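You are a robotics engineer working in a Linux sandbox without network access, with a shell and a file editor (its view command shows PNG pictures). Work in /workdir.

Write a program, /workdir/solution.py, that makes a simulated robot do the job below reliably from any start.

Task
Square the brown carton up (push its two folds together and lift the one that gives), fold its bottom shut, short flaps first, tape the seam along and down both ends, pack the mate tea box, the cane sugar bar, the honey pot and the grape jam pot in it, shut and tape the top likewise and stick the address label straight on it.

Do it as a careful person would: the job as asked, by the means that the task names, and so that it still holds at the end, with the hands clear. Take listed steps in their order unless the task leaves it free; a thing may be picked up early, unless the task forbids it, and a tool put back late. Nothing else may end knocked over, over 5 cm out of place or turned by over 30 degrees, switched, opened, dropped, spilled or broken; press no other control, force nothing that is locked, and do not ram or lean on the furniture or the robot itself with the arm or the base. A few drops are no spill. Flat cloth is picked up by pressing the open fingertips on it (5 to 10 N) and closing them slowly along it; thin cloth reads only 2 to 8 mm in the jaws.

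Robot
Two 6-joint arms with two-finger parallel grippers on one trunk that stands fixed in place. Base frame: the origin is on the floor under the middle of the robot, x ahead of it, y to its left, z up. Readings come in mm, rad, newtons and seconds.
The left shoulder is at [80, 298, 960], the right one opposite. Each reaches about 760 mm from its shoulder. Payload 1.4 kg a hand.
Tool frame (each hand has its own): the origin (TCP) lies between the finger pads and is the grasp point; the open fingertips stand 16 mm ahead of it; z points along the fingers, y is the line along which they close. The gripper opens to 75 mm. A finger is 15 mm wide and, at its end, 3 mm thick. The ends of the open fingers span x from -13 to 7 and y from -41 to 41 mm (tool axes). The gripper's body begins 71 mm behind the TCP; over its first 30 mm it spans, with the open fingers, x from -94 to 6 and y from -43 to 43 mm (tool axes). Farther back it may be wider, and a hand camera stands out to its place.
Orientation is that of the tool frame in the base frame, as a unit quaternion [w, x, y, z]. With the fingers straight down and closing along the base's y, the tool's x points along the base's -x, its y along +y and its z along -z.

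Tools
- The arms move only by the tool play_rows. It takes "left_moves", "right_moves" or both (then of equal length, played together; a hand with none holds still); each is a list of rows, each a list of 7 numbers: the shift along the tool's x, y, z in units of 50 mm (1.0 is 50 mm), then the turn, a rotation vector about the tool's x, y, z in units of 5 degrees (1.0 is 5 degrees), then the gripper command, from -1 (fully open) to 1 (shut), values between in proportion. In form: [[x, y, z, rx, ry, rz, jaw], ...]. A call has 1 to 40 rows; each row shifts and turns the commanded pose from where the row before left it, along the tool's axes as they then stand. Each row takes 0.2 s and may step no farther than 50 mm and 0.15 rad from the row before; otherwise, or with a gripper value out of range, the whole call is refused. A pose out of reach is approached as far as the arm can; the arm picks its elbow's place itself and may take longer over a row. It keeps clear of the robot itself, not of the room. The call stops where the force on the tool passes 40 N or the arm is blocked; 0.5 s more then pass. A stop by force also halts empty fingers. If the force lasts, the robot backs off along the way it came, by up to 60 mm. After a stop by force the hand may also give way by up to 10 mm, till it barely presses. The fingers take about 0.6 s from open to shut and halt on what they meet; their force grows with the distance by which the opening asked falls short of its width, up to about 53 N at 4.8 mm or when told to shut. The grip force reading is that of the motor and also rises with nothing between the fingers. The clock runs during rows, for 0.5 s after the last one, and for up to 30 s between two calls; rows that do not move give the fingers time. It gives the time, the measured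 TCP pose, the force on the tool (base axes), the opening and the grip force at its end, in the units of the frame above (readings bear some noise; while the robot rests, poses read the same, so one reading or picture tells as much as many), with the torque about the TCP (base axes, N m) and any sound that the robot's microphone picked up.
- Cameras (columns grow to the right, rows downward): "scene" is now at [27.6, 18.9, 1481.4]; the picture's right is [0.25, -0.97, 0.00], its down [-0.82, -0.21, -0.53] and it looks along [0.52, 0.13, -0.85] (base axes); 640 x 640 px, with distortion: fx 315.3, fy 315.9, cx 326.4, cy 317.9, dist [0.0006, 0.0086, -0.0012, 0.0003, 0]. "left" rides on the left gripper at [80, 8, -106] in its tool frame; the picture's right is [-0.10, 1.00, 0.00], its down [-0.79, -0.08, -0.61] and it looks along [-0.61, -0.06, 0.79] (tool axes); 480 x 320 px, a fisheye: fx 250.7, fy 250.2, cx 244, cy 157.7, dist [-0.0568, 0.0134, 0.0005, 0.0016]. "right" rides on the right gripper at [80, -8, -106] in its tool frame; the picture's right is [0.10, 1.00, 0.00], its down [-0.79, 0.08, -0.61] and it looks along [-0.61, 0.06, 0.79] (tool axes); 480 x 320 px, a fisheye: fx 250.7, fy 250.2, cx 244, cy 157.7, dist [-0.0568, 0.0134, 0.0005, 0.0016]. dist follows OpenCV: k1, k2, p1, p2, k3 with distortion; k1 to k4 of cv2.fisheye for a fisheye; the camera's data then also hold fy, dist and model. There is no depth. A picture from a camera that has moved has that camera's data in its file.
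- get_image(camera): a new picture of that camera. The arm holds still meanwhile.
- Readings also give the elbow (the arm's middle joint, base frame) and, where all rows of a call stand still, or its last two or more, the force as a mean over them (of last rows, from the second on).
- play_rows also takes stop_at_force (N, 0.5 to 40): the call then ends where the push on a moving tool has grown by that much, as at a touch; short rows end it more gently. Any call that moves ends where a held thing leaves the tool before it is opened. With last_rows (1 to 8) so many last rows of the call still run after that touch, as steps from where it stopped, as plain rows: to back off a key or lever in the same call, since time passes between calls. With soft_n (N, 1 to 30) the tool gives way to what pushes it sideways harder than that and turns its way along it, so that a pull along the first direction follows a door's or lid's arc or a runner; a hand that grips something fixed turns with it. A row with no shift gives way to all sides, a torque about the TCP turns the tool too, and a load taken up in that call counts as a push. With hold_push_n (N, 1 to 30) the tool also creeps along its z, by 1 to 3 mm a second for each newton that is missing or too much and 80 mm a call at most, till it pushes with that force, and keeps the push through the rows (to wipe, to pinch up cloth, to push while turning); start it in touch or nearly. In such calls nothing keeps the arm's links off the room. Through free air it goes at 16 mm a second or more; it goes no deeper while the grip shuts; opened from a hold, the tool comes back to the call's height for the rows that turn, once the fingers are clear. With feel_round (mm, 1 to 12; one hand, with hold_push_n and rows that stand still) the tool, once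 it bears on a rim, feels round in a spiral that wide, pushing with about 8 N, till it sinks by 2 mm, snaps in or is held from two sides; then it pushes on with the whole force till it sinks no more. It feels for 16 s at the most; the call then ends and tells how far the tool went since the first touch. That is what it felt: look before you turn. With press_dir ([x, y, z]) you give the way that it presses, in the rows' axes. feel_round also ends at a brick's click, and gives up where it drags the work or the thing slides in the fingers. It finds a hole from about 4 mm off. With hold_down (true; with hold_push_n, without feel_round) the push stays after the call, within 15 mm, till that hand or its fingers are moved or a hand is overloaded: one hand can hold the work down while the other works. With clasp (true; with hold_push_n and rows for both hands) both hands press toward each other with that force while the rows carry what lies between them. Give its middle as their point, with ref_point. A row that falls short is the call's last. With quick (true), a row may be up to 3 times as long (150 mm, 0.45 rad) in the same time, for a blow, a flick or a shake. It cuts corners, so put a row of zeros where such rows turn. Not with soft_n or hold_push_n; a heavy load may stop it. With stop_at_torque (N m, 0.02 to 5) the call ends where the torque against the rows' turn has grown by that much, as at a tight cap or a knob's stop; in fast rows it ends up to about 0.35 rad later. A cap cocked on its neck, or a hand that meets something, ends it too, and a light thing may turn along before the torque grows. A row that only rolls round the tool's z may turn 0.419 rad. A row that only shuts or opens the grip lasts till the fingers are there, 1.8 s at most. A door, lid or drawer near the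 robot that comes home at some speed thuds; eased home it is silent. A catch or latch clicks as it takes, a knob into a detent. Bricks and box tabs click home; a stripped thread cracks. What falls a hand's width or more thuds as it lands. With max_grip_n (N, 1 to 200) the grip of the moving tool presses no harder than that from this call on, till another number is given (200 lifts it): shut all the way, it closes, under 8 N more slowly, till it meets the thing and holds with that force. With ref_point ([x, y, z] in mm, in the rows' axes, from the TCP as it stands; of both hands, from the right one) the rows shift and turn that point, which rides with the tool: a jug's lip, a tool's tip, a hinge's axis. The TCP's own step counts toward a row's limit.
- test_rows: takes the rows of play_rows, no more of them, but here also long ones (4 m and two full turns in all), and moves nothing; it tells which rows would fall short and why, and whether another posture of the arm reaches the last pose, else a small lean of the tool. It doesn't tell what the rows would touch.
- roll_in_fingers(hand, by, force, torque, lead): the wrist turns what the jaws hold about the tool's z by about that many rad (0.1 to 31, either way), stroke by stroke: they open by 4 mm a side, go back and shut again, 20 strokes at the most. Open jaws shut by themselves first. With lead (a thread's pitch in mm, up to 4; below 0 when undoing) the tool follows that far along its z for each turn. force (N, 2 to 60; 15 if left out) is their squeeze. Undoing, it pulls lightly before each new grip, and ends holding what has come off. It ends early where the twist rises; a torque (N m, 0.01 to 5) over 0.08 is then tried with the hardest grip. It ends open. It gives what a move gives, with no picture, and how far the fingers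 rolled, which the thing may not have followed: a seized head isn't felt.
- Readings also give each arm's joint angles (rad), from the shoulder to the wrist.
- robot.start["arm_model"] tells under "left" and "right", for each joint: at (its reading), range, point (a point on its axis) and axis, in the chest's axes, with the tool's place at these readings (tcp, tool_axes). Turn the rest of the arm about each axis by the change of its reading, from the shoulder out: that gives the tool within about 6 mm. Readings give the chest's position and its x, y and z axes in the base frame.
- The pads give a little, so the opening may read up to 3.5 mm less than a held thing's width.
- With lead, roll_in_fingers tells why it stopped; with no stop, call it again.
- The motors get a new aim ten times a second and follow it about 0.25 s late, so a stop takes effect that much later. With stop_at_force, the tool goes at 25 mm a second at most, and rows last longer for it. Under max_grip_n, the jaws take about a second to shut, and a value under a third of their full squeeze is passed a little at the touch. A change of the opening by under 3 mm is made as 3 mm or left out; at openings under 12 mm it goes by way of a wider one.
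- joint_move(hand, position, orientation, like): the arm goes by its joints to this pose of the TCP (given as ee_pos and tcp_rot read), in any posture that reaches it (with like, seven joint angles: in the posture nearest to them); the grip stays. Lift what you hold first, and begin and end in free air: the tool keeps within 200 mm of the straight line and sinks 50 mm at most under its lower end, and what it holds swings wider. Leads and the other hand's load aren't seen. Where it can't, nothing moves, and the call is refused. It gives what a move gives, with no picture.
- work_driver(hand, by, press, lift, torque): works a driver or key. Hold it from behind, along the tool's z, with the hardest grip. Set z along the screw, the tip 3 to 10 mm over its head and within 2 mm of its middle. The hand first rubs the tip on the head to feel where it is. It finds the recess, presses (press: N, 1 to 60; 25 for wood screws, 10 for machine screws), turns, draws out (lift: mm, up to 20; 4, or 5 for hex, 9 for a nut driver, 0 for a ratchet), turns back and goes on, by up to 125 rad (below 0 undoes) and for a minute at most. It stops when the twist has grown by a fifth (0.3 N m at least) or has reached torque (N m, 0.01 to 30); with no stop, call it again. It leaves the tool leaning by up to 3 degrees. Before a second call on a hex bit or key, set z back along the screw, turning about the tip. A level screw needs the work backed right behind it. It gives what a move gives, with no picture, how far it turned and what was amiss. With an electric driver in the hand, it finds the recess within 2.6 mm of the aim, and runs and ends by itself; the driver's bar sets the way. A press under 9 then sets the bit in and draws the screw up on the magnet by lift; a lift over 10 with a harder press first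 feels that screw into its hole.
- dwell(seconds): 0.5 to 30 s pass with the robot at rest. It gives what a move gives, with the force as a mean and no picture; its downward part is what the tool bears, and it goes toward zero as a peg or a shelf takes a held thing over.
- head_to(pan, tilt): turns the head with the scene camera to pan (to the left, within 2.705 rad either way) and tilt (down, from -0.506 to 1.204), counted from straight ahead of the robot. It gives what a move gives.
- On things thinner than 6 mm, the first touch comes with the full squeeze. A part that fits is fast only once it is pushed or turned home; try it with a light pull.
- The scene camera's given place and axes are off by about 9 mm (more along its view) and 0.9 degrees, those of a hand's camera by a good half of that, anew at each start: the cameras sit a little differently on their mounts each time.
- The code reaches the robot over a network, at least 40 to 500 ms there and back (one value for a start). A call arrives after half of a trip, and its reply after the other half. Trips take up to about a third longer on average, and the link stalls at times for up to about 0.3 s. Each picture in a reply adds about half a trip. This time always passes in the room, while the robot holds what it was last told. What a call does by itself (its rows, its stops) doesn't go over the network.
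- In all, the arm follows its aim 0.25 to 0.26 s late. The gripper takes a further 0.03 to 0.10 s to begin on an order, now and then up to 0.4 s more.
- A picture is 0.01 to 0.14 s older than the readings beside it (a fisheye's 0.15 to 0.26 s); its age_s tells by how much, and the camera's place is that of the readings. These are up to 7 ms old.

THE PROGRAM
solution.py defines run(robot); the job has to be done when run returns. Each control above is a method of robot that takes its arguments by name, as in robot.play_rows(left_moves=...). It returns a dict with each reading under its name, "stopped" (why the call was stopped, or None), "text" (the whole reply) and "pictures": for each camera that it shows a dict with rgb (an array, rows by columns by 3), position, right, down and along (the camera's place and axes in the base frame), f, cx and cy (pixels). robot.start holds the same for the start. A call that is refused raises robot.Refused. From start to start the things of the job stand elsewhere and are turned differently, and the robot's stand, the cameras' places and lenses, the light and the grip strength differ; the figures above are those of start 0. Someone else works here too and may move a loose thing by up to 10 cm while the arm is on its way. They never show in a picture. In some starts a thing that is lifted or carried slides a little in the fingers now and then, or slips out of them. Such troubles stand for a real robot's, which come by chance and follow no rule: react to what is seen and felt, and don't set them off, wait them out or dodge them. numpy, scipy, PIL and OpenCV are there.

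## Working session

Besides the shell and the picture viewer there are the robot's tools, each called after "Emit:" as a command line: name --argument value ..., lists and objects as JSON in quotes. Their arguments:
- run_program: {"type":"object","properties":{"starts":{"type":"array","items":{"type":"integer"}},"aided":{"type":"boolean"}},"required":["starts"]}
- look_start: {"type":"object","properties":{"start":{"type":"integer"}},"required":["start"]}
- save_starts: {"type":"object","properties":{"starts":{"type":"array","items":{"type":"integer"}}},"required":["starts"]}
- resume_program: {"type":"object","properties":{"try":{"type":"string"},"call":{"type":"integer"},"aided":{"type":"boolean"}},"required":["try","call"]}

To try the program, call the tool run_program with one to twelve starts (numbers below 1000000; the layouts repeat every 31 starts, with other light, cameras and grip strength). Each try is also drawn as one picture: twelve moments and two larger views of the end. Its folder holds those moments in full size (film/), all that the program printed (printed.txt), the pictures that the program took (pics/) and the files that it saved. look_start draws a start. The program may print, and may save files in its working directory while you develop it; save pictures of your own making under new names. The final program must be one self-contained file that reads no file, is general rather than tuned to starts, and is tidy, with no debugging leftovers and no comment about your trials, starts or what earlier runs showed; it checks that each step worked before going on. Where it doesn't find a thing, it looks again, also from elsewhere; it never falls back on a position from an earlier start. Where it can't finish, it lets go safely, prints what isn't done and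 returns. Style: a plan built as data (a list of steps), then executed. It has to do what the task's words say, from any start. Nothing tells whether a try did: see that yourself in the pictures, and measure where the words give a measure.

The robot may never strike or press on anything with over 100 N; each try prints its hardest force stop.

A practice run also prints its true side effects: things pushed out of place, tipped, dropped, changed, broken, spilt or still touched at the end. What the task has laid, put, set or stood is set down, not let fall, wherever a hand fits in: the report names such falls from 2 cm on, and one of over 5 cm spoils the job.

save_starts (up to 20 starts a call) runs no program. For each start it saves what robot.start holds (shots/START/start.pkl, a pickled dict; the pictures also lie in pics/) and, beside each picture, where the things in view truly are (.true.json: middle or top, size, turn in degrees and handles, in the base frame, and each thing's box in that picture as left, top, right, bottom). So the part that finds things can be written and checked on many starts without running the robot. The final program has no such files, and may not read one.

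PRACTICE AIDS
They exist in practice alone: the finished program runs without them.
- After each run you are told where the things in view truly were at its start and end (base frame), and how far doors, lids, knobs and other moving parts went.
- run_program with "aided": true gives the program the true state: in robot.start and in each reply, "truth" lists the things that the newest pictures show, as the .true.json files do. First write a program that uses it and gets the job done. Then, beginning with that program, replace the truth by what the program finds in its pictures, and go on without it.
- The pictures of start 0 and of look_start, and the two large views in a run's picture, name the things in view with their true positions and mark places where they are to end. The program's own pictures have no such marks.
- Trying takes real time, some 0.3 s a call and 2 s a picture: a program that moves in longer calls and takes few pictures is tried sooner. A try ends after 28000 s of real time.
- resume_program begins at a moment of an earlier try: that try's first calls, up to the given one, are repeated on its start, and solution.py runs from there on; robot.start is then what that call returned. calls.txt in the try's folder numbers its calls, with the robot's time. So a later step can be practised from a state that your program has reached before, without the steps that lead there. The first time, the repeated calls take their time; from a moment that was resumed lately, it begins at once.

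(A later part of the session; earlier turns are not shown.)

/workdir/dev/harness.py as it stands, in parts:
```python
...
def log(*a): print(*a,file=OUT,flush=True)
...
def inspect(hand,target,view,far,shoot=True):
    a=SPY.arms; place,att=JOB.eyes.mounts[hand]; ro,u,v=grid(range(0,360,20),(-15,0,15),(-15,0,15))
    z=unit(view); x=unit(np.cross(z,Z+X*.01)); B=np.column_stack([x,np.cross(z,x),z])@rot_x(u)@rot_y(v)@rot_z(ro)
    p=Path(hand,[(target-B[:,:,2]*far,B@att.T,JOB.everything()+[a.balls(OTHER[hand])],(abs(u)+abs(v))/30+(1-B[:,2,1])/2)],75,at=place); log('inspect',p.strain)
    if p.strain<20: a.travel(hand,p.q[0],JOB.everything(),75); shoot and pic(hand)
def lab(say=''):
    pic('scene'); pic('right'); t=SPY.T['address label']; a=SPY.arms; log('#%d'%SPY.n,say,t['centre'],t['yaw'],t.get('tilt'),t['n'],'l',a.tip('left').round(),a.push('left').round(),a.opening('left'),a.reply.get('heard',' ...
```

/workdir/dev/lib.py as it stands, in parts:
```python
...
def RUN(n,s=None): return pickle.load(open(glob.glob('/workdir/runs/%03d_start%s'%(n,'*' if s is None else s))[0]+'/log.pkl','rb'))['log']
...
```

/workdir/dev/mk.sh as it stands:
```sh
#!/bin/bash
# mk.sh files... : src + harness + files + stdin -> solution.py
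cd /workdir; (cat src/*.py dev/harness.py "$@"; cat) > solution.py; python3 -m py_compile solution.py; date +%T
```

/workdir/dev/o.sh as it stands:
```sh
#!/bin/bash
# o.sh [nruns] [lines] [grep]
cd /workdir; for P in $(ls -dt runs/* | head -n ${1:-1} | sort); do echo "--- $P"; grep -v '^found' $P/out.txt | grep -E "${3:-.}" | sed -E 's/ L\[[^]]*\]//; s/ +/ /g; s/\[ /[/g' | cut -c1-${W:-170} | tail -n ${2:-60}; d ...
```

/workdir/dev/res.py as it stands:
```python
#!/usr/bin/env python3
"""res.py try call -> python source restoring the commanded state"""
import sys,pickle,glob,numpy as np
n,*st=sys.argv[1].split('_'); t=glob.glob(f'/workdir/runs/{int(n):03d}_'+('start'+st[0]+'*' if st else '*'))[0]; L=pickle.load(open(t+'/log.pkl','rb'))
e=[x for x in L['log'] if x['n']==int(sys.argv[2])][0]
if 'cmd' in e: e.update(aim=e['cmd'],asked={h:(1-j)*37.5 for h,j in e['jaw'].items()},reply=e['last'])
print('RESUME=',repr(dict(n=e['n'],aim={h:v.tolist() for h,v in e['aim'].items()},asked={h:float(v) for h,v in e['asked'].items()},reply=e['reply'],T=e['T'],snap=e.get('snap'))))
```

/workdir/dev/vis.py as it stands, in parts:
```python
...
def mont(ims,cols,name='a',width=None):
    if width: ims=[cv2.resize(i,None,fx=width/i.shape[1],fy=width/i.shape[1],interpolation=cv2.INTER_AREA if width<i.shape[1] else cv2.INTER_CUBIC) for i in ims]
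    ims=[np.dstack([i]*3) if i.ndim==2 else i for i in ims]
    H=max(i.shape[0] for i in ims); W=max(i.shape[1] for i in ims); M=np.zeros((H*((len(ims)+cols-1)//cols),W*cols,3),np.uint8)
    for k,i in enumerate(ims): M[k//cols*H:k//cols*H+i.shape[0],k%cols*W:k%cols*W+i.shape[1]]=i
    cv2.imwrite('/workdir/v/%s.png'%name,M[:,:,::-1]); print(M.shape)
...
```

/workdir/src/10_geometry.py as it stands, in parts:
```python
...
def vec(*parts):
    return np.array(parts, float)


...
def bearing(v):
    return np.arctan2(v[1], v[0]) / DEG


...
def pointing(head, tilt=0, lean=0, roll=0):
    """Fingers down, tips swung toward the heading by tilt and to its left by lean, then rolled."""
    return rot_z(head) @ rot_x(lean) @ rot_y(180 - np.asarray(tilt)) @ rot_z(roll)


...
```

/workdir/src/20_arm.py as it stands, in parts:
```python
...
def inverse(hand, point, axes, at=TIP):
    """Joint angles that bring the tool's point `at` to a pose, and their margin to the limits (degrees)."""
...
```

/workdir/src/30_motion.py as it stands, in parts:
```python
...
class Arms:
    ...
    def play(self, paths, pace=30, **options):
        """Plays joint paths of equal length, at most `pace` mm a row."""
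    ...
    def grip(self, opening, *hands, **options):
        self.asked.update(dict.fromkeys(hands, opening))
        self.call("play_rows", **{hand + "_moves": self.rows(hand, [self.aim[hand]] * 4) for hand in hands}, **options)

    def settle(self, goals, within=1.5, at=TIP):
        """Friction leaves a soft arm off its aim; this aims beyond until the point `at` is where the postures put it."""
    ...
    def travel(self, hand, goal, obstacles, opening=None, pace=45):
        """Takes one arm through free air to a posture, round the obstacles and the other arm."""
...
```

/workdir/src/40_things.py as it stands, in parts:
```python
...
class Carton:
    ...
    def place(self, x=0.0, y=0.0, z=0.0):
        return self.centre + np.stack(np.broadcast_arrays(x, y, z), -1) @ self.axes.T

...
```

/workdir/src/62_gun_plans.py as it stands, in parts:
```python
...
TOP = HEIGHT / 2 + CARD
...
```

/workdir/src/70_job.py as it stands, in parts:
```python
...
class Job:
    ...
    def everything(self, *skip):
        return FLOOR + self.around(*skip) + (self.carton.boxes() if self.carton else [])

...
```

Emit:
resume_program --try "092_start9" --call 555 --aided true

```text
start 9: the program ran to its end; ended at 1393 s after 27 calls; force stops 0; side effects: farm label is still touched; picture: runs/094_start9/film.png
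truly, at the start (base frame, mm): brown carton middle [511.0, 56.0, 742.0], turned -91.0 degrees; mate tea box middle [577.0, 256.0, 761.0], turned 130.0 degrees; brown carton inside top [467.0, 57.0, 818.0], turned -91.0 degrees; cane sugar bar middle [481.0, 406.0, 758.0], turned -27.0 degrees; honey pot middle [482.0, -279.0, 763.0], turned -140.0 degrees; grape jam pot middle [574.0, -274.0, 763.0], turned -95.0 degrees; address label middle [693.0, 267.0, 815.0], turned -103.0 degrees; brown carton back bottom flap middle [420.0, -92.0, 751.0], turned to 0.0 degrees (shut 90.0, open 0.0); brown carton front bottom flap middle [423.0, 58.0, 742.0], turned to 0.0 degrees (shut 90.0, open 0.0); brown carton left bottom flap middle [427.0, 93.0, 748.0], turned to 0.0 degrees (shut 90.0, open 0.0); brown carton back wall middle [509.0, -93.0, 751.0], turned to 178.0 degrees (shut 90.0, open 0.0); brown carton left wall middle [512.0, 92.0, 748.0], turned to 2.0 degrees (shut 90.0, open 0.0); brown carton back top flap middle [597.0, -95.0, 751.0], turned to 0.0 degrees (shut 90.0, open 0.0)
truly, at the end (base frame, mm): brown carton middle [423.0, -68.0, 792.0], turned 156.0 degrees; address label middle [616.0, 282.0, 899.0], turned -103.0 degrees; brown carton back wall middle [485.0, 72.0, 792.0], turned to 90.2 degrees (shut 90.0, open 0.0); brown carton back top flap middle [469.0, 38.0, 843.0], turned to 90.2 degrees (shut 90.0, open 0.0); brown carton left top flap middle [521.0, -28.0, 839.0], turned to 89.9 degrees (shut 90.0, open 0.0); label feeder middle [718.0, 261.0, 777.0], turned -103.0 degrees; brown carton left wall middle [556.0, -43.0, 792.0], turned to 89.8 degrees (shut 90.0, open 0.0); brown carton back bottom flap middle [469.0, 38.0, 742.0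], turned to 90.0 degrees (shut 90.0, open 0.0); brown carton left bottom flap middle [521.0, -28.0, 745.0], turned to 89.7 degrees (shut 90.0, open 0.0); brown carton front top flap middle [438.0, -33.0, 843.0], turned to 90.2 degrees (shut 90.0, open 0.0); brown carton right top flap middle [386.0, 32.0, 839.0], turned to 89.9 degrees (shut 90.0, open 0.0); brown carton right wall middle [352.0, 48.0, 792.0], turned to 89.8 degrees (shut 90.0, open 0.0); leaflet middle [927.0, 45.0, 873.0], turned -86.0 degrees
truly, parts that move: brown carton back bottom flap turns from 90 (shut) to 0 (open) degrees: 0 at the start, 0 to 90 on the way, 90 at the end; brown carton front bottom flap turns from 90 (shut) to 0 (open) degrees: 0 at the start, 0 to 90 on the way, 90 at the end; brown carton left bottom flap turns from 90 (shut) to 0 (open) degrees: 0 at the start, 0 to 89.7 on the way, 89.7 at the end; brown carton back wall turns from 90 (shut) to 0 (open) degrees: 178 at the start, 90.2 to 178 on the way, 90.2 at the end; brown carton left wall turns from 90 (shut) to 0 (open) degrees: 2 at the start, 2 to 89.8 on the way, 89.8 at the end; brown carton back top flap turns from 90 (shut) to 0 (open) degrees: 0 at the start, 0 to 90.2 on the way, 90.2 at the end; brown carton left top flap turns from 90 (shut) to 0 (open) degrees: 89.9 at the start, 89.9 to 89.9 on the way, 89.9 at the end; brown carton front top flap turns from 90 (shut) to 0 (open) degrees: 90.2 at the start, 90.2 to 90.2 on the way, 90.2 at the end
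```

```bash
cd /workdir; W=250 dev/o.sh; cd dev; cat > cams.py <<'E'
from vis import *
import sys
n,s,cam,cols,w=sys.argv[1:6]; crop=[int(x) for x in sys.argv[6:10]]
ims=[e['pictures'][cam]['rgb'] for e in RUN(int(n),s) if e['pictures'] and cam in e['pictures']]
if len(sys.argv)>10: ims=eval('ims[%s]'%sys.argv[10])
if crop: ims=[i[crop[1]:crop[3],crop[0]:crop[2]] for i in ims]
mont(ims,int(cols),width=int(w))
E
python3 cams.py 94 9 right 3 330 90 0 390 220
```

```text
--- runs/094_start9
[692.4 269.8 -12.7] [693. 267. -13.] {'name': 'address label', 'centre': [693.0, 267.0, 815.0], 'size': [76.0, 114.0, 0.0], 'yaw': -103.0, 'tilt': 0, 'foot_top_z': [814.0, 816.0], 'n': 555}
inspect 0.0
0.0 3 [8. 60. 107. -64. -20. -85.]
#564 at [693.0, 267.0, 815.0] -103.0 0 564 l [650. 280. 814.] [3. -1. -1.] 24.0 
#567 shut [693.0, 267.0, 819.0] -103.0 0 567 l [650. 280. 814.] [2. -1. -1.] 0.1 
#570 [691.0, 267.0, 823.0] -103.0 8 570 l [648. 280. 821.] [1. -1. -1.] 0.1 
#573 [686.0, 267.0, 831.0] -103.0 19 573 l [645. 281. 838.] [0. -0. -0.] 0.1 
#576 [668.0, 270.0, 843.0] -103.0 27 576 l [631. 283. 858.] [-2. 0. 0.] 0.1 
#579 [645.0, 277.0, 869.0] -103.0 27 579 l [607. 290. 884.] [-1. -0. -0.] 0.1 
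#582 [616.0, 282.0, 899.0] -103.0 27 582 l [579. 296. 915.] [-3. 0. 0.] 0.1 
(726, 990, 3)
```

View /workdir/v/a.png

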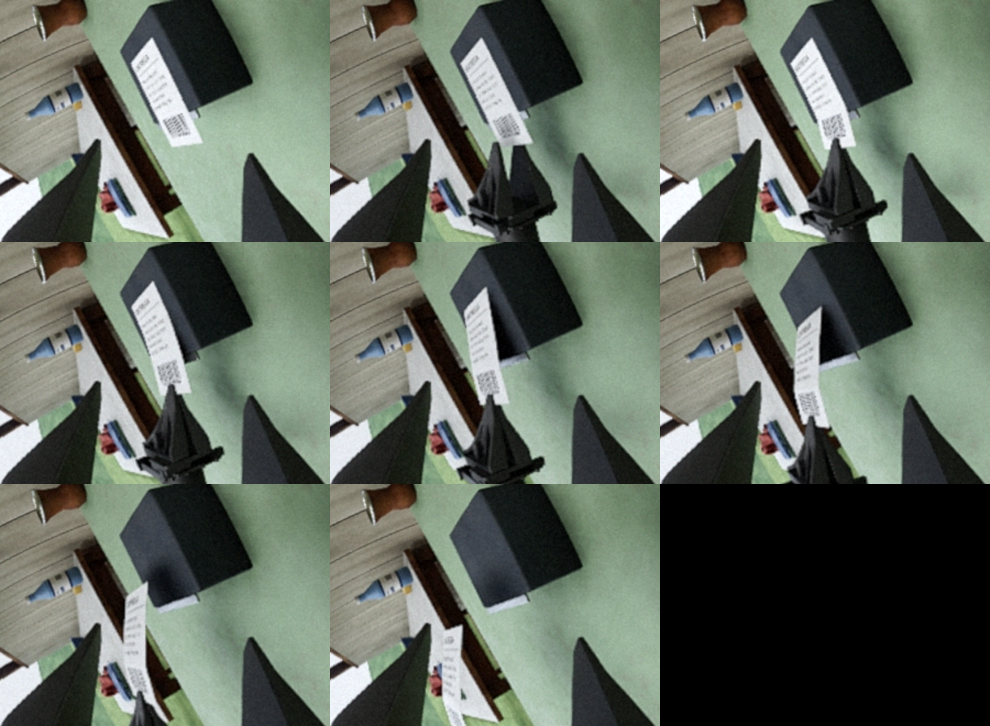

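```bash
cd /workdir; python3 dev/res.py 94_9 582 > dev/_r.py; dev/mk.sh dev/_r.py <<EOF
def main(a):
    c=JOB.carton; A=c.axes; yaw=bearing(A[:,0])
    inspect('right',vec(880,-20,830),vec(1,.2,-.6),260)
    inspect('right',c.place(-20,0,60),A@vec(0,1,-.3),260)
    def at(x,z,tilt): return inverse('left',c.place(x,0,TOP+z),pointing(yaw,tilt,0,270))
    log([int(at(*s)[1]) for s in ((-43,80,72),(-43,40,72),(-43,5,66))])
    a.travel('left',at(-43,110,72)[0],JOB.everything()); lab()
    for s in ((-40,65,72),(-40,45,72),(-41,25,70),(-43,10,68),(-43,4,66)):
        q=at(*s)[0]; a.play({'left':q},6); a.settle({'left':q}); lab(s)
    a.grip(10,'left'); lab('open')
    for s in ((-52,5,66),(-65,6,66),(-85,15,66)):
        q=at(*s)[0]; a.play({'left':q},4); lab(s)
EOF
```

```text
13:24:25
```

Emit:
resume_program --try "094_start9" --call 582 --aided true

```text
start 9: the program ran to its end; ended at 1445 s after 41 calls; force stops 0; side effects: none; picture: runs/095_start9/film.png
truly, at the start (base frame, mm): brown carton middle [511.0, 56.0, 742.0], turned -91.0 degrees; mate tea box middle [577.0, 256.0, 761.0], turned 130.0 degrees; brown carton inside top [467.0, 57.0, 818.0], turned -91.0 degrees; cane sugar bar middle [481.0, 406.0, 758.0], turned -27.0 degrees; honey pot middle [482.0, -279.0, 763.0], turned -140.0 degrees; grape jam pot middle [574.0, -274.0, 763.0], turned -95.0 degrees; address label middle [693.0, 267.0, 815.0], turned -103.0 degrees; brown carton back bottom flap middle [420.0, -92.0, 751.0], turned to 0.0 degrees (shut 90.0, open 0.0); brown carton front bottom flap middle [423.0, 58.0, 742.0], turned to 0.0 degrees (shut 90.0, open 0.0); brown carton left bottom flap middle [427.0, 93.0, 748.0], turned to 0.0 degrees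 (shut 90.0, open 0.0); brown carton back wall middle [509.0, -93.0, 751.0], turned to 178.0 degrees (shut 90.0, open 0.0); brown carton left wall middle [512.0, 92.0, 748.0], turned to 2.0 degrees (shut 90.0, open 0.0); brown carton back top flap middle [597.0, -95.0, 751.0], turned to 0.0 degrees (shut 90.0, open 0.0)
truly, at the end (base frame, mm): brown carton middle [423.0, -69.0, 792.0], turned 156.0 degrees; address label middle [451.0, 3.0, 845.0], turned -116.0 degrees; brown carton right top flap middle [387.0, 31.0, 839.0], turned to 89.8 degrees (shut 90.0, open 0.0); brown carton right wall middle [352.0, 47.0, 792.0], turned to 89.8 degrees (shut 90.0, open 0.0); brown carton front top flap middle [439.0, -34.0, 843.0], turned to 90.1 degrees (shut 90.0, open 0.0); brown carton back top flap middle [470.0, 37.0, 843.0], turned to 90.1 degrees (shut 90.0, open 0.0); brown carton back wall middle [485.0, 72.0, 792.0], turned to 90.2 degrees (shut 90.0, open 0.0); brown carton front bottom flap middle [439.0, -34.0, 742.0], turned to 90.0 degrees (shut 90.0, open 0.0); red tape gun middle [552.0, -475.0, 769.0], turned 50.0 degrees; label feeder middle [718.0, 261.0, 777.0], turned -103.0 degrees
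truly, parts that move: brown carton back bottom flap turns from 90 (shut) to 0 (open) degrees: 0 at the start, 0 to 90 on the way, 90 at the end; brown carton front bottom flap turns from 90 (shut) to 0 (open) degrees: 0 at the start, 0 to 90 on the way, 90 at the end; brown carton left bottom flap turns from 90 (shut) to 0 (open) degrees: 0 at the start, 0 to 89.7 on the way, 89.7 at the end; brown carton back wall turns from 90 (shut) to 0 (open) degrees: 178 at the start, 90.2 to 178 on the way, 90.2 at the end; brown carton left wall turns from 90 (shut) to 0 (open) degrees: 2 at the start, 2 to 89.8 on the way, 89.8 at the end; brown carton back top flap turns from 90 (shut) to 0 (open) degrees: 0 at the start, 0 to 90.2 on the way, 90.1 at the end; brown carton left top flap turns from 90 (shut) to 0 (open) degrees: 89.9 at the start, 89.9 to 89.9 on the way, 89.9 at the end; brown carton front top flap turns from 90 (shut) to 0 (open) degrees: 90.2 at the start, 90.1 to 90.2 on the way, 90.1 at the end
```

```bash
cd /workdir; W=250 dev/o.sh; cd dev; python3 cams.py 95 9 right 1 640 0 0 480 320 :1; cp ../v/a.png ../v/b.png; python3 cams.py 95 9 right 3 330 90 30 390 220 3:
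```

```text
--- runs/095_start9
inspect 0.8684850216598019
inspect 0.0
[22, 22, 22]
#589 [448.0, 4.0, 934.0] -117.0 32 589 l [417. 24. 956.] [-6. 5. 2.] 0.1 
#594 (-40, 65, 72) [448.0, 5.0, 890.0] -116.0 33 594 l [416. 24. 911.] [0. -1. 0.] 0.1 
#598 (-40, 45, 72) [449.0, 4.0, 872.0] -117.0 32 598 l [417. 24. 893.] [-1. 0. 1.] 0.1 
#602 (-41, 25, 70) [452.0, 2.0, 862.0] -116.0 18 602 l [416. 25. 872.] [1. -1. -0.] 0.1 
#606 (-43, 10, 68) [451.0, 3.0, 855.0] -116.0 7 606 l [414. 26. 857.] [2. -2. -0.] 0.1 
#611 (-43, 4, 66) [452.0, 2.0, 853.0] -116.0 0 611 l [414. 25. 852.] [2. -2. -2.] 0.1 
#614 open [451.0, 3.0, 850.0] -116.0 0 614 l [414. 25. 850.] [1. -2. -1.] 10.2 
#617 (-52, 5, 66) [451.0, 3.0, 847.0] -116.0 1 617 l [406. 29. 849.] [-2. 2. 2.] 10.0 
#620 (-65, 6, 66) [451.0, 3.0, 845.0] -116.0 0 620 l [395. 35. 851.] [-2. 2. 2.] 10.2 
#623 (-85, 15, 66) [451.0, 3.0, 845.0] -116.0 0 623 l [377. 42. 861.] [-2. 2. 2.] 10.2 
(427, 640, 3)
(627, 990, 3)
```

View /workdir/v/a.png

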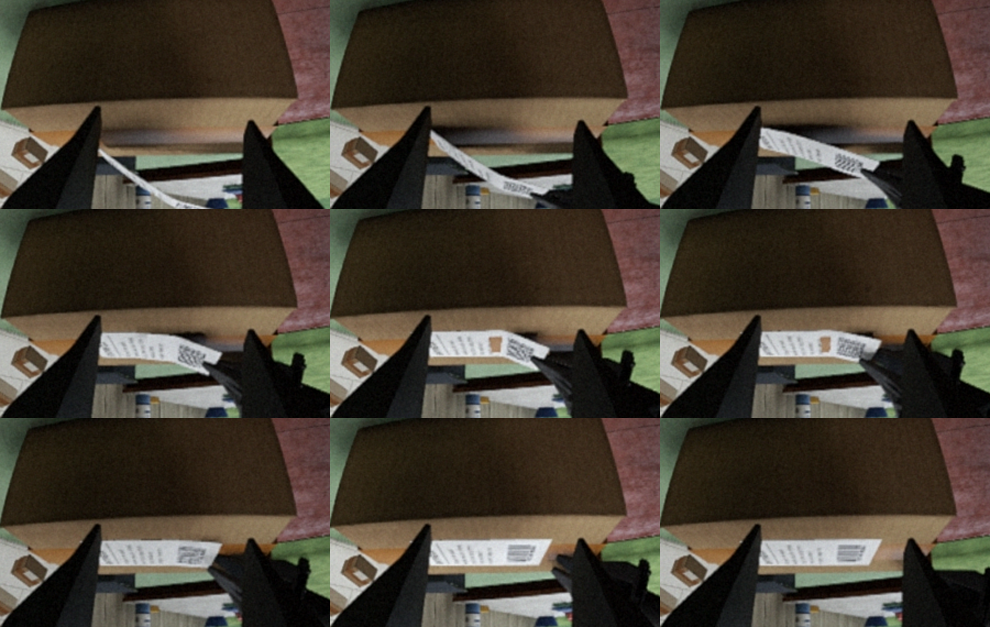

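View /workdir/v/b.png

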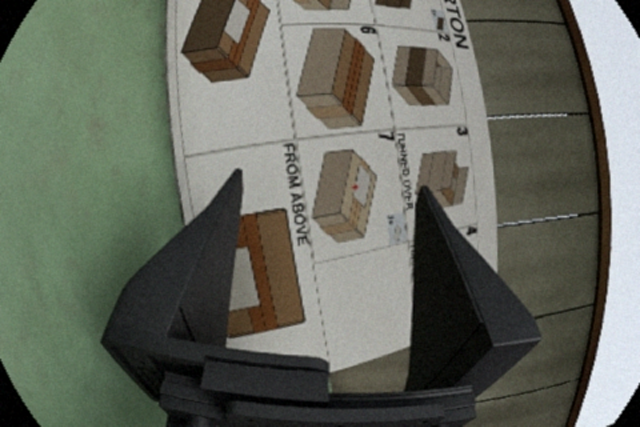

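```bash
cd /workdir; wc -l src/* dev/*.py dev/*.sh; cat src/70_job.py
```

```text
   122 src/10_geometry.py
    44 src/15_camera.py
   216 src/20_arm.py
   195 src/30_motion.py
   135 src/40_things.py
   309 src/50_vision.py
    71 src/55_eyes.py
   252 src/60_plans.py
    88 src/62_gun_plans.py
    40 src/64_goods_plans.py
   415 src/70_job.py
    18 dev/_m.py
     1 dev/_r.py
     9 dev/_t.py
    15 dev/_t2.py
     2 dev/all.py
    33 dev/base0.py
   137 dev/bot.py
    15 dev/cache.py
    14 dev/cal.py
     7 dev/cams.py
    15 dev/ex1.py
    41 dev/ex_fold.py
    58 dev/ex_gun.py
    42 dev/ex_long.py
    40 dev/ex_turn.py
    22 dev/fake.py
     5 dev/film.py
   125 dev/harness.py
    77 dev/kin.py
    21 dev/kin0.py
    23 dev/lay.py
    53 dev/lib.py
    13 dev/mont.py
     7 dev/res.py
    15 dev/s1.py
    23 dev/show.py
    14 dev/sq.py
    18 dev/stiff.py
     6 dev/t.py
    29 dev/t1.py
    25 dev/t2.py
    22 dev/t3.py
    27 dev/t4.py
    38 dev/t5.py
    14 dev/t6.py
    25 dev/tr.py
    49 dev/vis.py
     3 dev/last.sh
     3 dev/mk.sh
     3 dev/o.sh
     3 dev/oo.sh
  2997 total
# ---------------------------------------------------------------- the job


class Job:
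    """The steps of the job. Each looks at how things stand, does what is missing and checks it."""

    def __init__(self, arms, eyes):
        self.arms, self.eyes = arms, eyes
        self.poses, self.carton = {}, None

    def around(self, *skip):
        return [solid for name, pose in self.poses.items() if name not in skip for solid in solids(name, pose)]

    def everything(self, *skip):
        return FLOOR + self.around(*skip) + (self.carton.boxes() if self.carton else [])

    def park(self):
        for hand in sorted(HANDS, key=lambda hand: -self.arms.tip(hand)[2]):
            self.arms.park(hand, self.everything())

    def look_at_carton(self, expected=None):
        self.carton = expected or self.carton
        self.park()
        self.carton = self.eyes.carton(self.carton)
        return self.carton

    def find_all(self, view):
        found = {name: look.find(view, *WORK_AREA) for name, look in LOOKS.items()}
        log("found", *["%s %.2f" % (name, shown) for name, (_, shown) in found.items()])
        poses = {name: pose for name, (pose, _) in found.items()}
        x, y, yaw = poses["flat"] = right_way_round(view, poses["flat"])
        self.poses = {name: pose for name, pose in poses.items() if name != "flat"} | {"leaflet": find_leaflet(view)}
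        self.carton = lying(vec(x, y, 0) - heading(yaw) * WIDTH / 2, yaw, 2)
        return poses

    def survey(self):
        arms, eyes = self.arms, self.eyes
        for hand in HANDS:
            arms.park(hand, UNKNOWN_ROOM)
        arms.call("head_to", **HEAD)
        views = [eyes.raw("scene")]
        poses = self.find_all(views[0])
        for hand in HANDS:
            for posture in SURVEY_POSTURES[hand]:
                arms.travel(hand, vec(*posture) * DEG, self.everything())
                views.append(eyes.raw(hand))
            arms.park(hand, self.everything())
        log("calibrated", eyes.calibrate(views, {name: poses[name] for name in LANDMARKS}))
        self.find_all(eyes.look())

    def pinch(self, *hands):
        self.arms.grip(0, *hands)
        if min(map(self.arms.opening, hands)) < 1:
            raise Trouble("the fingers missed the flap")

    def square_up(self):
        arms, flat, things = self.arms, self.carton, self.around()
        paths, states = sound(squaring_paths(flat, things), "square the carton up")
        stopper, lifter = "left", "right"

        def squeezing(step, force):
            carton = states[step]
            diagonal = unit(carton.axes @ (X * LENGTH + heading(carton.corner) * WIDTH))
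            down = Z * (2 + force / 4)
            return {stopper: loaded(stopper, paths[stopper].q[step], diagonal * vec(force, force, 0) - down),
                    lifter: loaded(lifter, paths[lifter].q[step] + trim * (step < 3), -diagonal * force)}

        def span():
            return norm(arms.tip(stopper) - arms.tip(lifter))

        def gives(force):
            before = span()
            arms.play(squeezing(3, force), 10)
            log("squeeze", force, before.round(1), span().round(1), arms.tip(lifter)[2].round())
            return before - span() > 3.5

        arms.begin({hand: path.q[0] for hand, path in paths.items()}, self.everything(), 0)
        arms.play({hand: loaded(hand, backed(hand, path.q[1], -Z * 8 * (hand == lifter)), -Z * 2) for hand, path in paths.items()}, 12)
        log("table", arms.tip(lifter)[2].round(1))
        ready = paths[lifter].q[1]
        trim = backed(lifter, ready, Z * (arms.tip(lifter) + 7 - place_of(lifter, ready))) - ready
        arms.play({lifter: ready + trim}, 8)
        for force in (1.5, 6):
            arms.play(squeezing(2, force), 7)
        if span() < LENGTH + WIDTH * np.cos(flat.corner * DEG) - 14:
            raise Trouble("a finger slid over the fold")
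        arms.play(squeezing(3, 7), 7)
        note("lifted")
        opened = flat.corner > 8 or any(map(gives, range(9, 28, 2)))
        rest = [squeezing(step, force) for step, force in enumerate((6, 5, 4, 4, 4, 1, 0, 0), 4)]
        for both in rest if opened else (squeezing(3, 3), squeezing(2, 0), squeezing(1, 0)):
            arms.play(both, 9)
        along = flat.axes[:, 0]
        note("left alone")
        arms.shift({stopper: Z * 70 - along * 20, lifter: Z * 70 + along * 15})
        if self.look_at_carton(states[-1]).corner < 35:
            raise Trouble("the carton fell flat again")

    def carry(self, path, states):
        arms, hand = self.arms, path.hand
        arms.begin({hand: path.q[0]}, self.everything(), 48)
        arms.play({hand: path.q[1]}, 12)
        self.pinch(hand)
        note("pinched")
        for q in path.q[2:-2]:
            arms.play({hand: loaded(hand, q, Z * 1.3)}, 14)
            note("c")
        note("carried")
        arms.play({hand: loaded(hand, path.q[-2], -Z)}, 6)
        note("down")
        arms.relax(hand)
        arms.grip(40, hand)
        arms.play({hand: path.q[-1]}, 12)
        self.look_at_carton(states[-1])

    def stand_bottom_up(self):
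        plan = standing_plan(self.carton, self.around())
        if plan[0] > 3.5:
            self.carry(*sound(dragging_plan(self.carton, self.around()), "turn the carton"))
            plan = standing_plan(self.carton, self.around())
        self.carry(*sound(plan, "stand the carton up"))
        if self.carton.axes[2, 2] < 0.95:
            raise Trouble("the carton does not stand")

    def reshape(self, paths, states):
        arms = self.arms
        arms.begin({hand: paths[hand].q[0] for hand in HANDS}, self.everything(), 44)
        arms.play({hand: paths[hand].q[1] for hand in HANDS}, 12)
        self.pinch(*HANDS)
        for step in range(1, len(states)):
            arms.play({hand: paths[hand].q[step + 1] for hand in HANDS}, 12)
            note("shape", states[step].corner)
        arms.relax(*HANDS)
        arms.grip(40, *HANDS)
        arms.play({hand: paths[hand].q[-1] for hand in HANDS}, 12)
        self.look_at_carton(states[-1])

    def true_up(self):
        """Card springs back, so the corners are bent well past square before the carton is left square."""
        tube, things = self.carton, self.around()

        def through(place, swing):
            bent = place.but(corner=152, axes=rot_z(swing) @ goal.axes)
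            return shaping_paths([tube] + slid(tube, bent) + slid(bent, goal.but(corner=86)), things)

        goal = self.closing_place()
        plans = (through(place, swing) for place in (goal, tube) for swing in (-40, -55, -25))
        self.reshape(*sound(cheapest(plans, 4), "true the carton up"))

    def closing_place(self):
        things = self.around()
        places = closing_places(things, 90 * (self.carton.centre[2] < 830), self.carton.centre)
        plans = ((long_flap_paths(place, FLOOR + things)[0] + tight(place.room(things)), place) for place in places)
        return sound(cheapest(plans, 3.5, 12), "fold the flaps")[0]

    def fold_short_flaps(self):
        arms, carton = self.arms, self.carton
        paths, = sound(short_flap_paths(carton, FLOOR + self.around()), "fold the short flaps")
        arms.begin({hand: paths[hand].q[0] for hand in HANDS}, self.everything(), 44)
        arms.play({hand: paths[hand].pushing[1:-3] for hand in HANDS}, 10)
        note("short")
        arms.play({hand: paths[hand].q[-3:] for hand in HANDS}, 12)
        if min(self.look_at_carton(carton.folded({0: 78, 1: 78})).upper[:2]) < 60:
            raise Trouble("a short flap stands open")

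    def fold_long_flaps(self):
        arms, carton = self.arms, self.carton
        bridge, turn, push = sound(long_flap_paths(carton, FLOOR + self.around()), "fold the long flaps")
        away = carton.wall(3)[1]

        def turning(step, force=vec(0, 0, -6)):
            return loaded("left", turn.q[step + 1], force)

        arms.begin({"left": turn.q[0]}, self.everything(), 44)
        arms.play({"left": turn.q[1]}, 12)
        self.pinch("left")
        arms.travel("right", bridge.q[0], self.everything(), 10)
        arms.play({"right": [bridge.q[1]] + [loaded("right", q, -Z * 4, vec(-45, 0, -30)) for q in bridge.q[2:4]]}, 10)
        note("bridge")
        arms.play({"left": [turning(step) for step in range(4)]}, 8)
        note("42")
        arms.play({"right": bridge.q[4]}, 12)
        arms.play({"left": turning(4)}, 8)
        note("50")
        self.carton = carton.folded({0: 90, 1: 90, 2: 50})
        arms.travel("right", push.q[0], self.everything(), 0)
        arms.play({"right": push.q[1]}, 10)
        pushes = [loaded("right", q, -carton.flap(3, max(0, angle - 15 * (angle < 80)))[2] * force)
                  for q, (angle, _, force) in zip(push.q, SECOND_FLAP)]
        holds = [turning(4, away * 0.6 * force * np.cos(angle * DEG) - Z * 6) for angle, _, force in SECOND_FLAP]
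        arms.play({"right": pushes[2:], "left": holds[2:]}, 8)
        arms.play({"left": [turning(5, -Z * 3), turning(6, -Z * 3)]}, 8)
        note("68")
        arms.play({"left": [turn.q[6], turn.q[5], turn.q[4]]}, 8)
        arms.play({"right": [push.q[7], push.q[6], backed("right", push.q[5], Z * 20), backed("right", push.q[5], Z * 70)]}, 10)
        arms.relax("left")
        arms.grip(26, "left")
        arms.shift({"left": carton.flap(2, 42)[1] * 15 - arms.pose("left")[1][:, 2] * 40 + Z * 15})
        if min(self.look_at_carton(carton.folded({0: 87, 1: 87, 2: 40, 3: 48})).upper[2:]) < 25:
            raise Trouble("a long flap stands open")

    def slide_to(self, goal, flaps):
        self.carry(*sound(carrying_path(self.carton, goal, self.around(), flaps, 0), "slide the carton"))

    def turn_for_taping(self):
        self.slide_to(*sound(taping_place(self.carton, self.around()), "tape the carton"), [2, 3])

    def take_gun(self, grip):
        arms = self.arms
        path = gun_path(grip, self.poses["gun"], self.everything("gun"))
        arms.begin({"right": path.q[0]}, self.everything(), 56)
        arms.play({"right": path.q[1:]}, 12)
        arms.settle({"right": path.q[-1]}, 2.5)
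        arms.grip(0, "right")
        log("gun", arms.opening("right"), arms.tip("right", grip.at) - level_gun(self.poses["gun"])[0])
        if not 17 < arms.opening("right") < 27:
            raise Trouble("the fingers missed the tape gun")
        arms.load["right"] = grip
        del self.poses["gun"]
        arms.play({"right": path.q[1::-1]}, 12)

    def lay_gun(self, pose):
        arms = self.arms
        path = gun_path(arms.load["right"], pose, self.everything())
        arms.begin({"right": path.q[0]}, self.everything())
        arms.play({"right": [path.q[1], backed("right", path.q[2], -Z * 2)]}, 8)
        point, axes = arms.tip("right", arms.load["right"].at), arms.pose("right")[1] @ arms.load["right"].axes.T
        self.poses["gun"], arms.load["right"] = vec(*(point + axes @ HUB)[:2], bearing(axes[:, 0])), None
        arms.play({"right": path.q[2]}, 6)
        arms.relax("right")
        arms.grip(56, "right")
        arms.play({"right": path.q[1::-1]}, 15)

    def turn_gun(self):
        self.gun_home = self.poses["gun"]
        pose, = sound(regrip_pose(self.gun_home, self.everything("gun")[1:]), "turn the tape gun")
        self.take_gun(CARRYING_GRIP)
        self.lay_gun(pose)
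        self.gun_ready = pose

    def ready_gun(self):
        self.take_gun(TAPING_GRIP)

    def tape(self):
        arms, carton, grip = self.arms, self.carton, TAPING_GRIP
        stroke, across, beside = sound(taping_paths(carton, FLOOR + self.around()), "tape the seam")
        pitches, along = stroke.pitches, carton.axes[:, 0]

        def roller():
            return (arms.tip("right", grip.at) - carton.centre) @ carton.axes

        def holding(q, force, against=0):
            inward = unit((carton.centre - place_of("left", q)) * vec(1, 1, 0))
            return loaded("left", q, (inward / 5 - Z) * force - along * against)

        def roll(x, z, pitch, push=vec(0, 0, 0), hold=None):
            """Moves the roller while the left hand holds the carton against its push; gives its place and what was heard."""
            q = inverse("right", carton.place(x, 0, z), gun_axes(carton, pitch) @ grip.axes, grip.at)[0]
            paths = {"right": loaded("right", q, carton.axes @ push, grip.at)}
            arms.play(paths if hold is None else paths | {"left": holding(hold, 15, push[0])}, 7)
            log("#%d" % SPY.n, "roll", (round(x), round(z), round(pitch)), roller().round(), (arms.push("right", grip.at) @ carton.axes).round(), arms.reply.get("heard", ""))
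            if norm(roller() - vec(x, 0, z)) > 20:
                raise Trouble("the roller left its track")
            return roller()[0], roller()[2], arms.reply.get("heard", "")

        arms.begin({"left": across.q[0]}, self.everything(), FULL_OPENING)
        arms.play({"left": across.q[1]}, 12)
        for q, opening, force in zip(across.q[2:], (58, 44), (8, 15)):
            arms.asked["left"] = opening
            arms.play({"left": holding(q, force)}, 8)
        note("held")
        self.carton, hold = carton.folded(dict.fromkeys(range(4), 90)), across.q[3]
        arms.travel("right", stroke.q[0], self.everything())
        arms.play({"right": stroke.q[1]}, 12)
        x, _, _ = roll(END + ROLLER - 4, TOP - TAIL, pitches[2], -X / 2)
        for force in (3, 6):
            x, _, _ = roll(x, TOP - TAIL, pitches[2], -X * force, hold)
        sounds = ""
        for z in np.linspace(TOP - TAIL, TOP - 10, 4)[1:]:
            x, _, heard = roll(x, z, pitches[2], Z - X * 6, hold)
            sounds += heard
        note("up")
        if "rip" not in sounds:
            raise Trouble("the tape did not take hold")
        edge = x - 5
        roll(x, TOP + 3, pitches[3], -X * 2, hold)
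        roll(edge, TOP + ROLLER + 4, pitches[3] - 3, -X, hold)
        roll(edge - 16, TOP + ROLLER - 2, pitches[4], -X - Z, hold)
        _, z, _ = roll(edge - 18, TOP + ROLLER - 4, pitches[4], -X / 2 - Z * 2.5, hold)
        for x in (edge - 20, 75, 52, 30):
            _, z, _ = roll(x, z, pitches[5], -Z * 6 - X, hold)
        arms.relax("left")
        arms.shift({"left": Z * 60 - along * 40})
        arms.park("left", self.everything())
        note("left off")
        for x in (0, -35, -70):
            _, z, _ = roll(x, z, np.interp(x, (-END + 10, -40, 40), pitches[7:4:-1]), -Z * 5 - X)
        arms.travel("left", beside.q[0], self.everything(), 0)
        hold = beside.q[1]
        arms.play({"left": [hold, holding(hold, 6)]}, 8)
        _, z, _ = roll(-END + 14, z, pitches[7], -Z * 5 - X, hold)
        note("beside")
        roll(-END - 4, z + 2, pitches[8], -X - Z, hold)
        roll(-END - ROLLER - 6, z - 4, pitches[8], -X, hold)
        x, _, _ = roll(-END - ROLLER + 2, TOP - 16, pitches[9], -Z, hold)
        for z, force in zip(np.linspace(TOP - 16, TOP - TAIL, 4), (4, 6, 6, 6)):
            x, _, _ = roll(x, z, pitches[9], X * force - Z, hold)
        note("down")
        for pitch in np.arange(pitches[9] + 8, pitches[10] + 17, 6):
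            x, _, heard = roll(x, TOP - TAIL, pitch, X * 6 - Z, hold)
            if "snap" in heard:
                break
        else:
            raise Trouble("the tape was not cut")
        roll(x - 14, TOP - TAIL, pitch, hold=hold)
        arms.relax(*HANDS)
        arms.shift({"left": Z * 50, "right": Z * 15 - along * 25})
        arms.travel("right", stroke.q[-1], self.everything())

    def upend(self):
        arms = self.arms
        paths, states = sound(upending_plan(self.carton, self.around()), "turn the carton over")
        walls, trim = facing_flaps(states[-1], 1), dict.fromkeys(HANDS, vec(0, 0, 0))

        pads = {hand: TIP + Y * FULL_OPENING / 2 * np.sign(forward(hand, paths[hand].q[2])[1][:, 1] @ states[0].wall(walls[hand])[1])
                for hand in HANDS}

        def clasp(step, force, lift):
            """Soft wrists buckle under a hard squeeze, so it is light and the hands are kept opposite each other."""
            goals = {hand: paths[hand].q[step + 2] for hand in HANDS}
            normals = {hand: states[step].wall(walls[hand])[1] for hand in HANDS}
            arms.play({hand: loaded(hand, backed(hand, q, trim[hand]), Z * lift - normals[hand] * force, pads[hand])
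                       for hand, q in goals.items()}, 10)
            for hand, q in goals.items():
                miss = place_of(hand, q) - arms.tip(hand)
                trim[hand] = trim[hand] + (miss - normals[hand] * (miss @ normals[hand])) * 0.4 * (lift > 0)
            rel("clasp %d %s %s" % (step, *[(arms.tip(h) - place_of(h, q)).round() for h, q in goals.items()]))
            if norm(arms.tip("left", pads["left"]) - arms.tip("right", pads["right"])) < WIDTH - 10:
                raise Trouble("the carton slipped from between the hands")

        arms.begin({hand: paths[hand].q[0] for hand in HANDS}, self.everything(), FULL_OPENING)
        arms.play({hand: paths[hand].q[1] for hand in HANDS}, 12)
        arms.settle({hand: paths[hand].q[1] for hand in HANDS}, 2.5)
        last = len(states) - 1
        for stage in [(0, 1, 0), (0, 5.5, 0)] + [(step, 5.5, 0.65 * (step < 7)) for step in range(1, last)] + [(last, 5.5, -1), (last, 0, 0)]:
            clasp(*stage)
        arms.play({hand: paths[hand].q[-2:] for hand in HANDS}, 12)
        self.look_at_carton(states[-1])

    def turn_over(self):
        self.carton = self.carton.folded(dict.fromkeys(range(4), 90)).half_round(0)
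        self.upend()
        self.carry(*sound(righting_plan(self.carton, self.around()), "set the carton on its bottom"))
        self.carton = self.carton.facing()

    def locate(self, name):
        """Looks for a thing on the table anew; one that the carton hides is taken to be where it was."""
        self.park()
        view = self.eyes.look()
        view.tones[cv2.dilate(silhouette(view, self.carton.boxes()), np.ones((7, 7))) > 0] = np.nan
        pose, shown = LOOKS[name].find(view, *WORK_AREA)
        log("locate", name, pose.round(1), round(shown, 2), perr(name, pose, tru(SPY.T)[name]).round(1) if SPY.T else "")
        if shown > 0.3:
            self.poses[name] = pose

    def confirm(self, name, hand):
        pose, shown = LOOKS[name].confirm(self.eyes.look(hand), self.poses[name])
        log("glance", name, pose.round(1), round(shown, 2), perr(name, pose, tru(SPY.T)[name]).round(1) if SPY.T else "")
        if shown < 0.4:
            raise Trouble(f"the {name} is not where it was")
        self.poses[name] = pose

    def move_goods(self, name, plan):
        """Takes one of the goods and sets it down as the plan for its pose has it."""
        arms, width = self.arms, GOODS[name][1]

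        def check_hold():
            log("hold", arms.opening(hand))
            if not width - 8 < arms.opening(hand) < width + 5:
                raise Trouble(f"the {name} is not in the hand")

        self.locate(name)
        path, _ = sound(plan(self.poses[name]), "move the " + name)
        arms.begin({path.hand: path.q[0]}, self.everything(), FULL_OPENING)
        self.confirm(name, path.hand)
        path, held = sound(plan(self.poses[name]), "move the " + name)
        hand = path.hand
        arms.begin({hand: path.q[1]}, self.everything(), FULL_OPENING)
        arms.settle({hand: path.q[1]}, 2.5)
        arms.play({hand: path.q[2]}, 12)
        arms.settle({hand: path.q[2]}, 2.5)
        arms.grip(0, hand, max_grip_n=25)
        arms.grip(0, hand)
        check_hold()
        del self.poses[name]
        arms.load[hand] = held
        arms.play({hand: path.q[3]}, 15)
        check_hold()
        arms.travel(hand, path.q[4], self.everything(), pace=30)
        check_hold()
        for part in (path.q[5:7], path.q[7:8], path.q[8:]):
            arms.play({hand: part}, 12)
            arms.settle({hand: part[-1]}, 2.5)
            rel("down %s" % (arms.tip(hand) - place_of(hand, part[-1])).round())
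        arms.load[hand] = None
        arms.play({hand: backed(hand, path.q[-1], -Z * 7)}, 6)
        rel("set")
        arms.grip(width + 12, hand, max_grip_n=200)
        arms.play({hand: path.q[:3:-1]}, 15)

    def pack(self, name):
        self.carton = self.carton.facing()
        self.move_goods(name, lambda pose: packing_path(name, pose, self.carton, self.around(name), []))
        self.look_at_carton()
        t = SPY.T[TN[name]]; c = like(true_carton(), self.carton); log("packed", name, ((t["centre"] - c.centre) @ c.axes).round(), t["yaw"] - bearing(c.axes[:, 0]), t.get("tilt"), t["n"])
```

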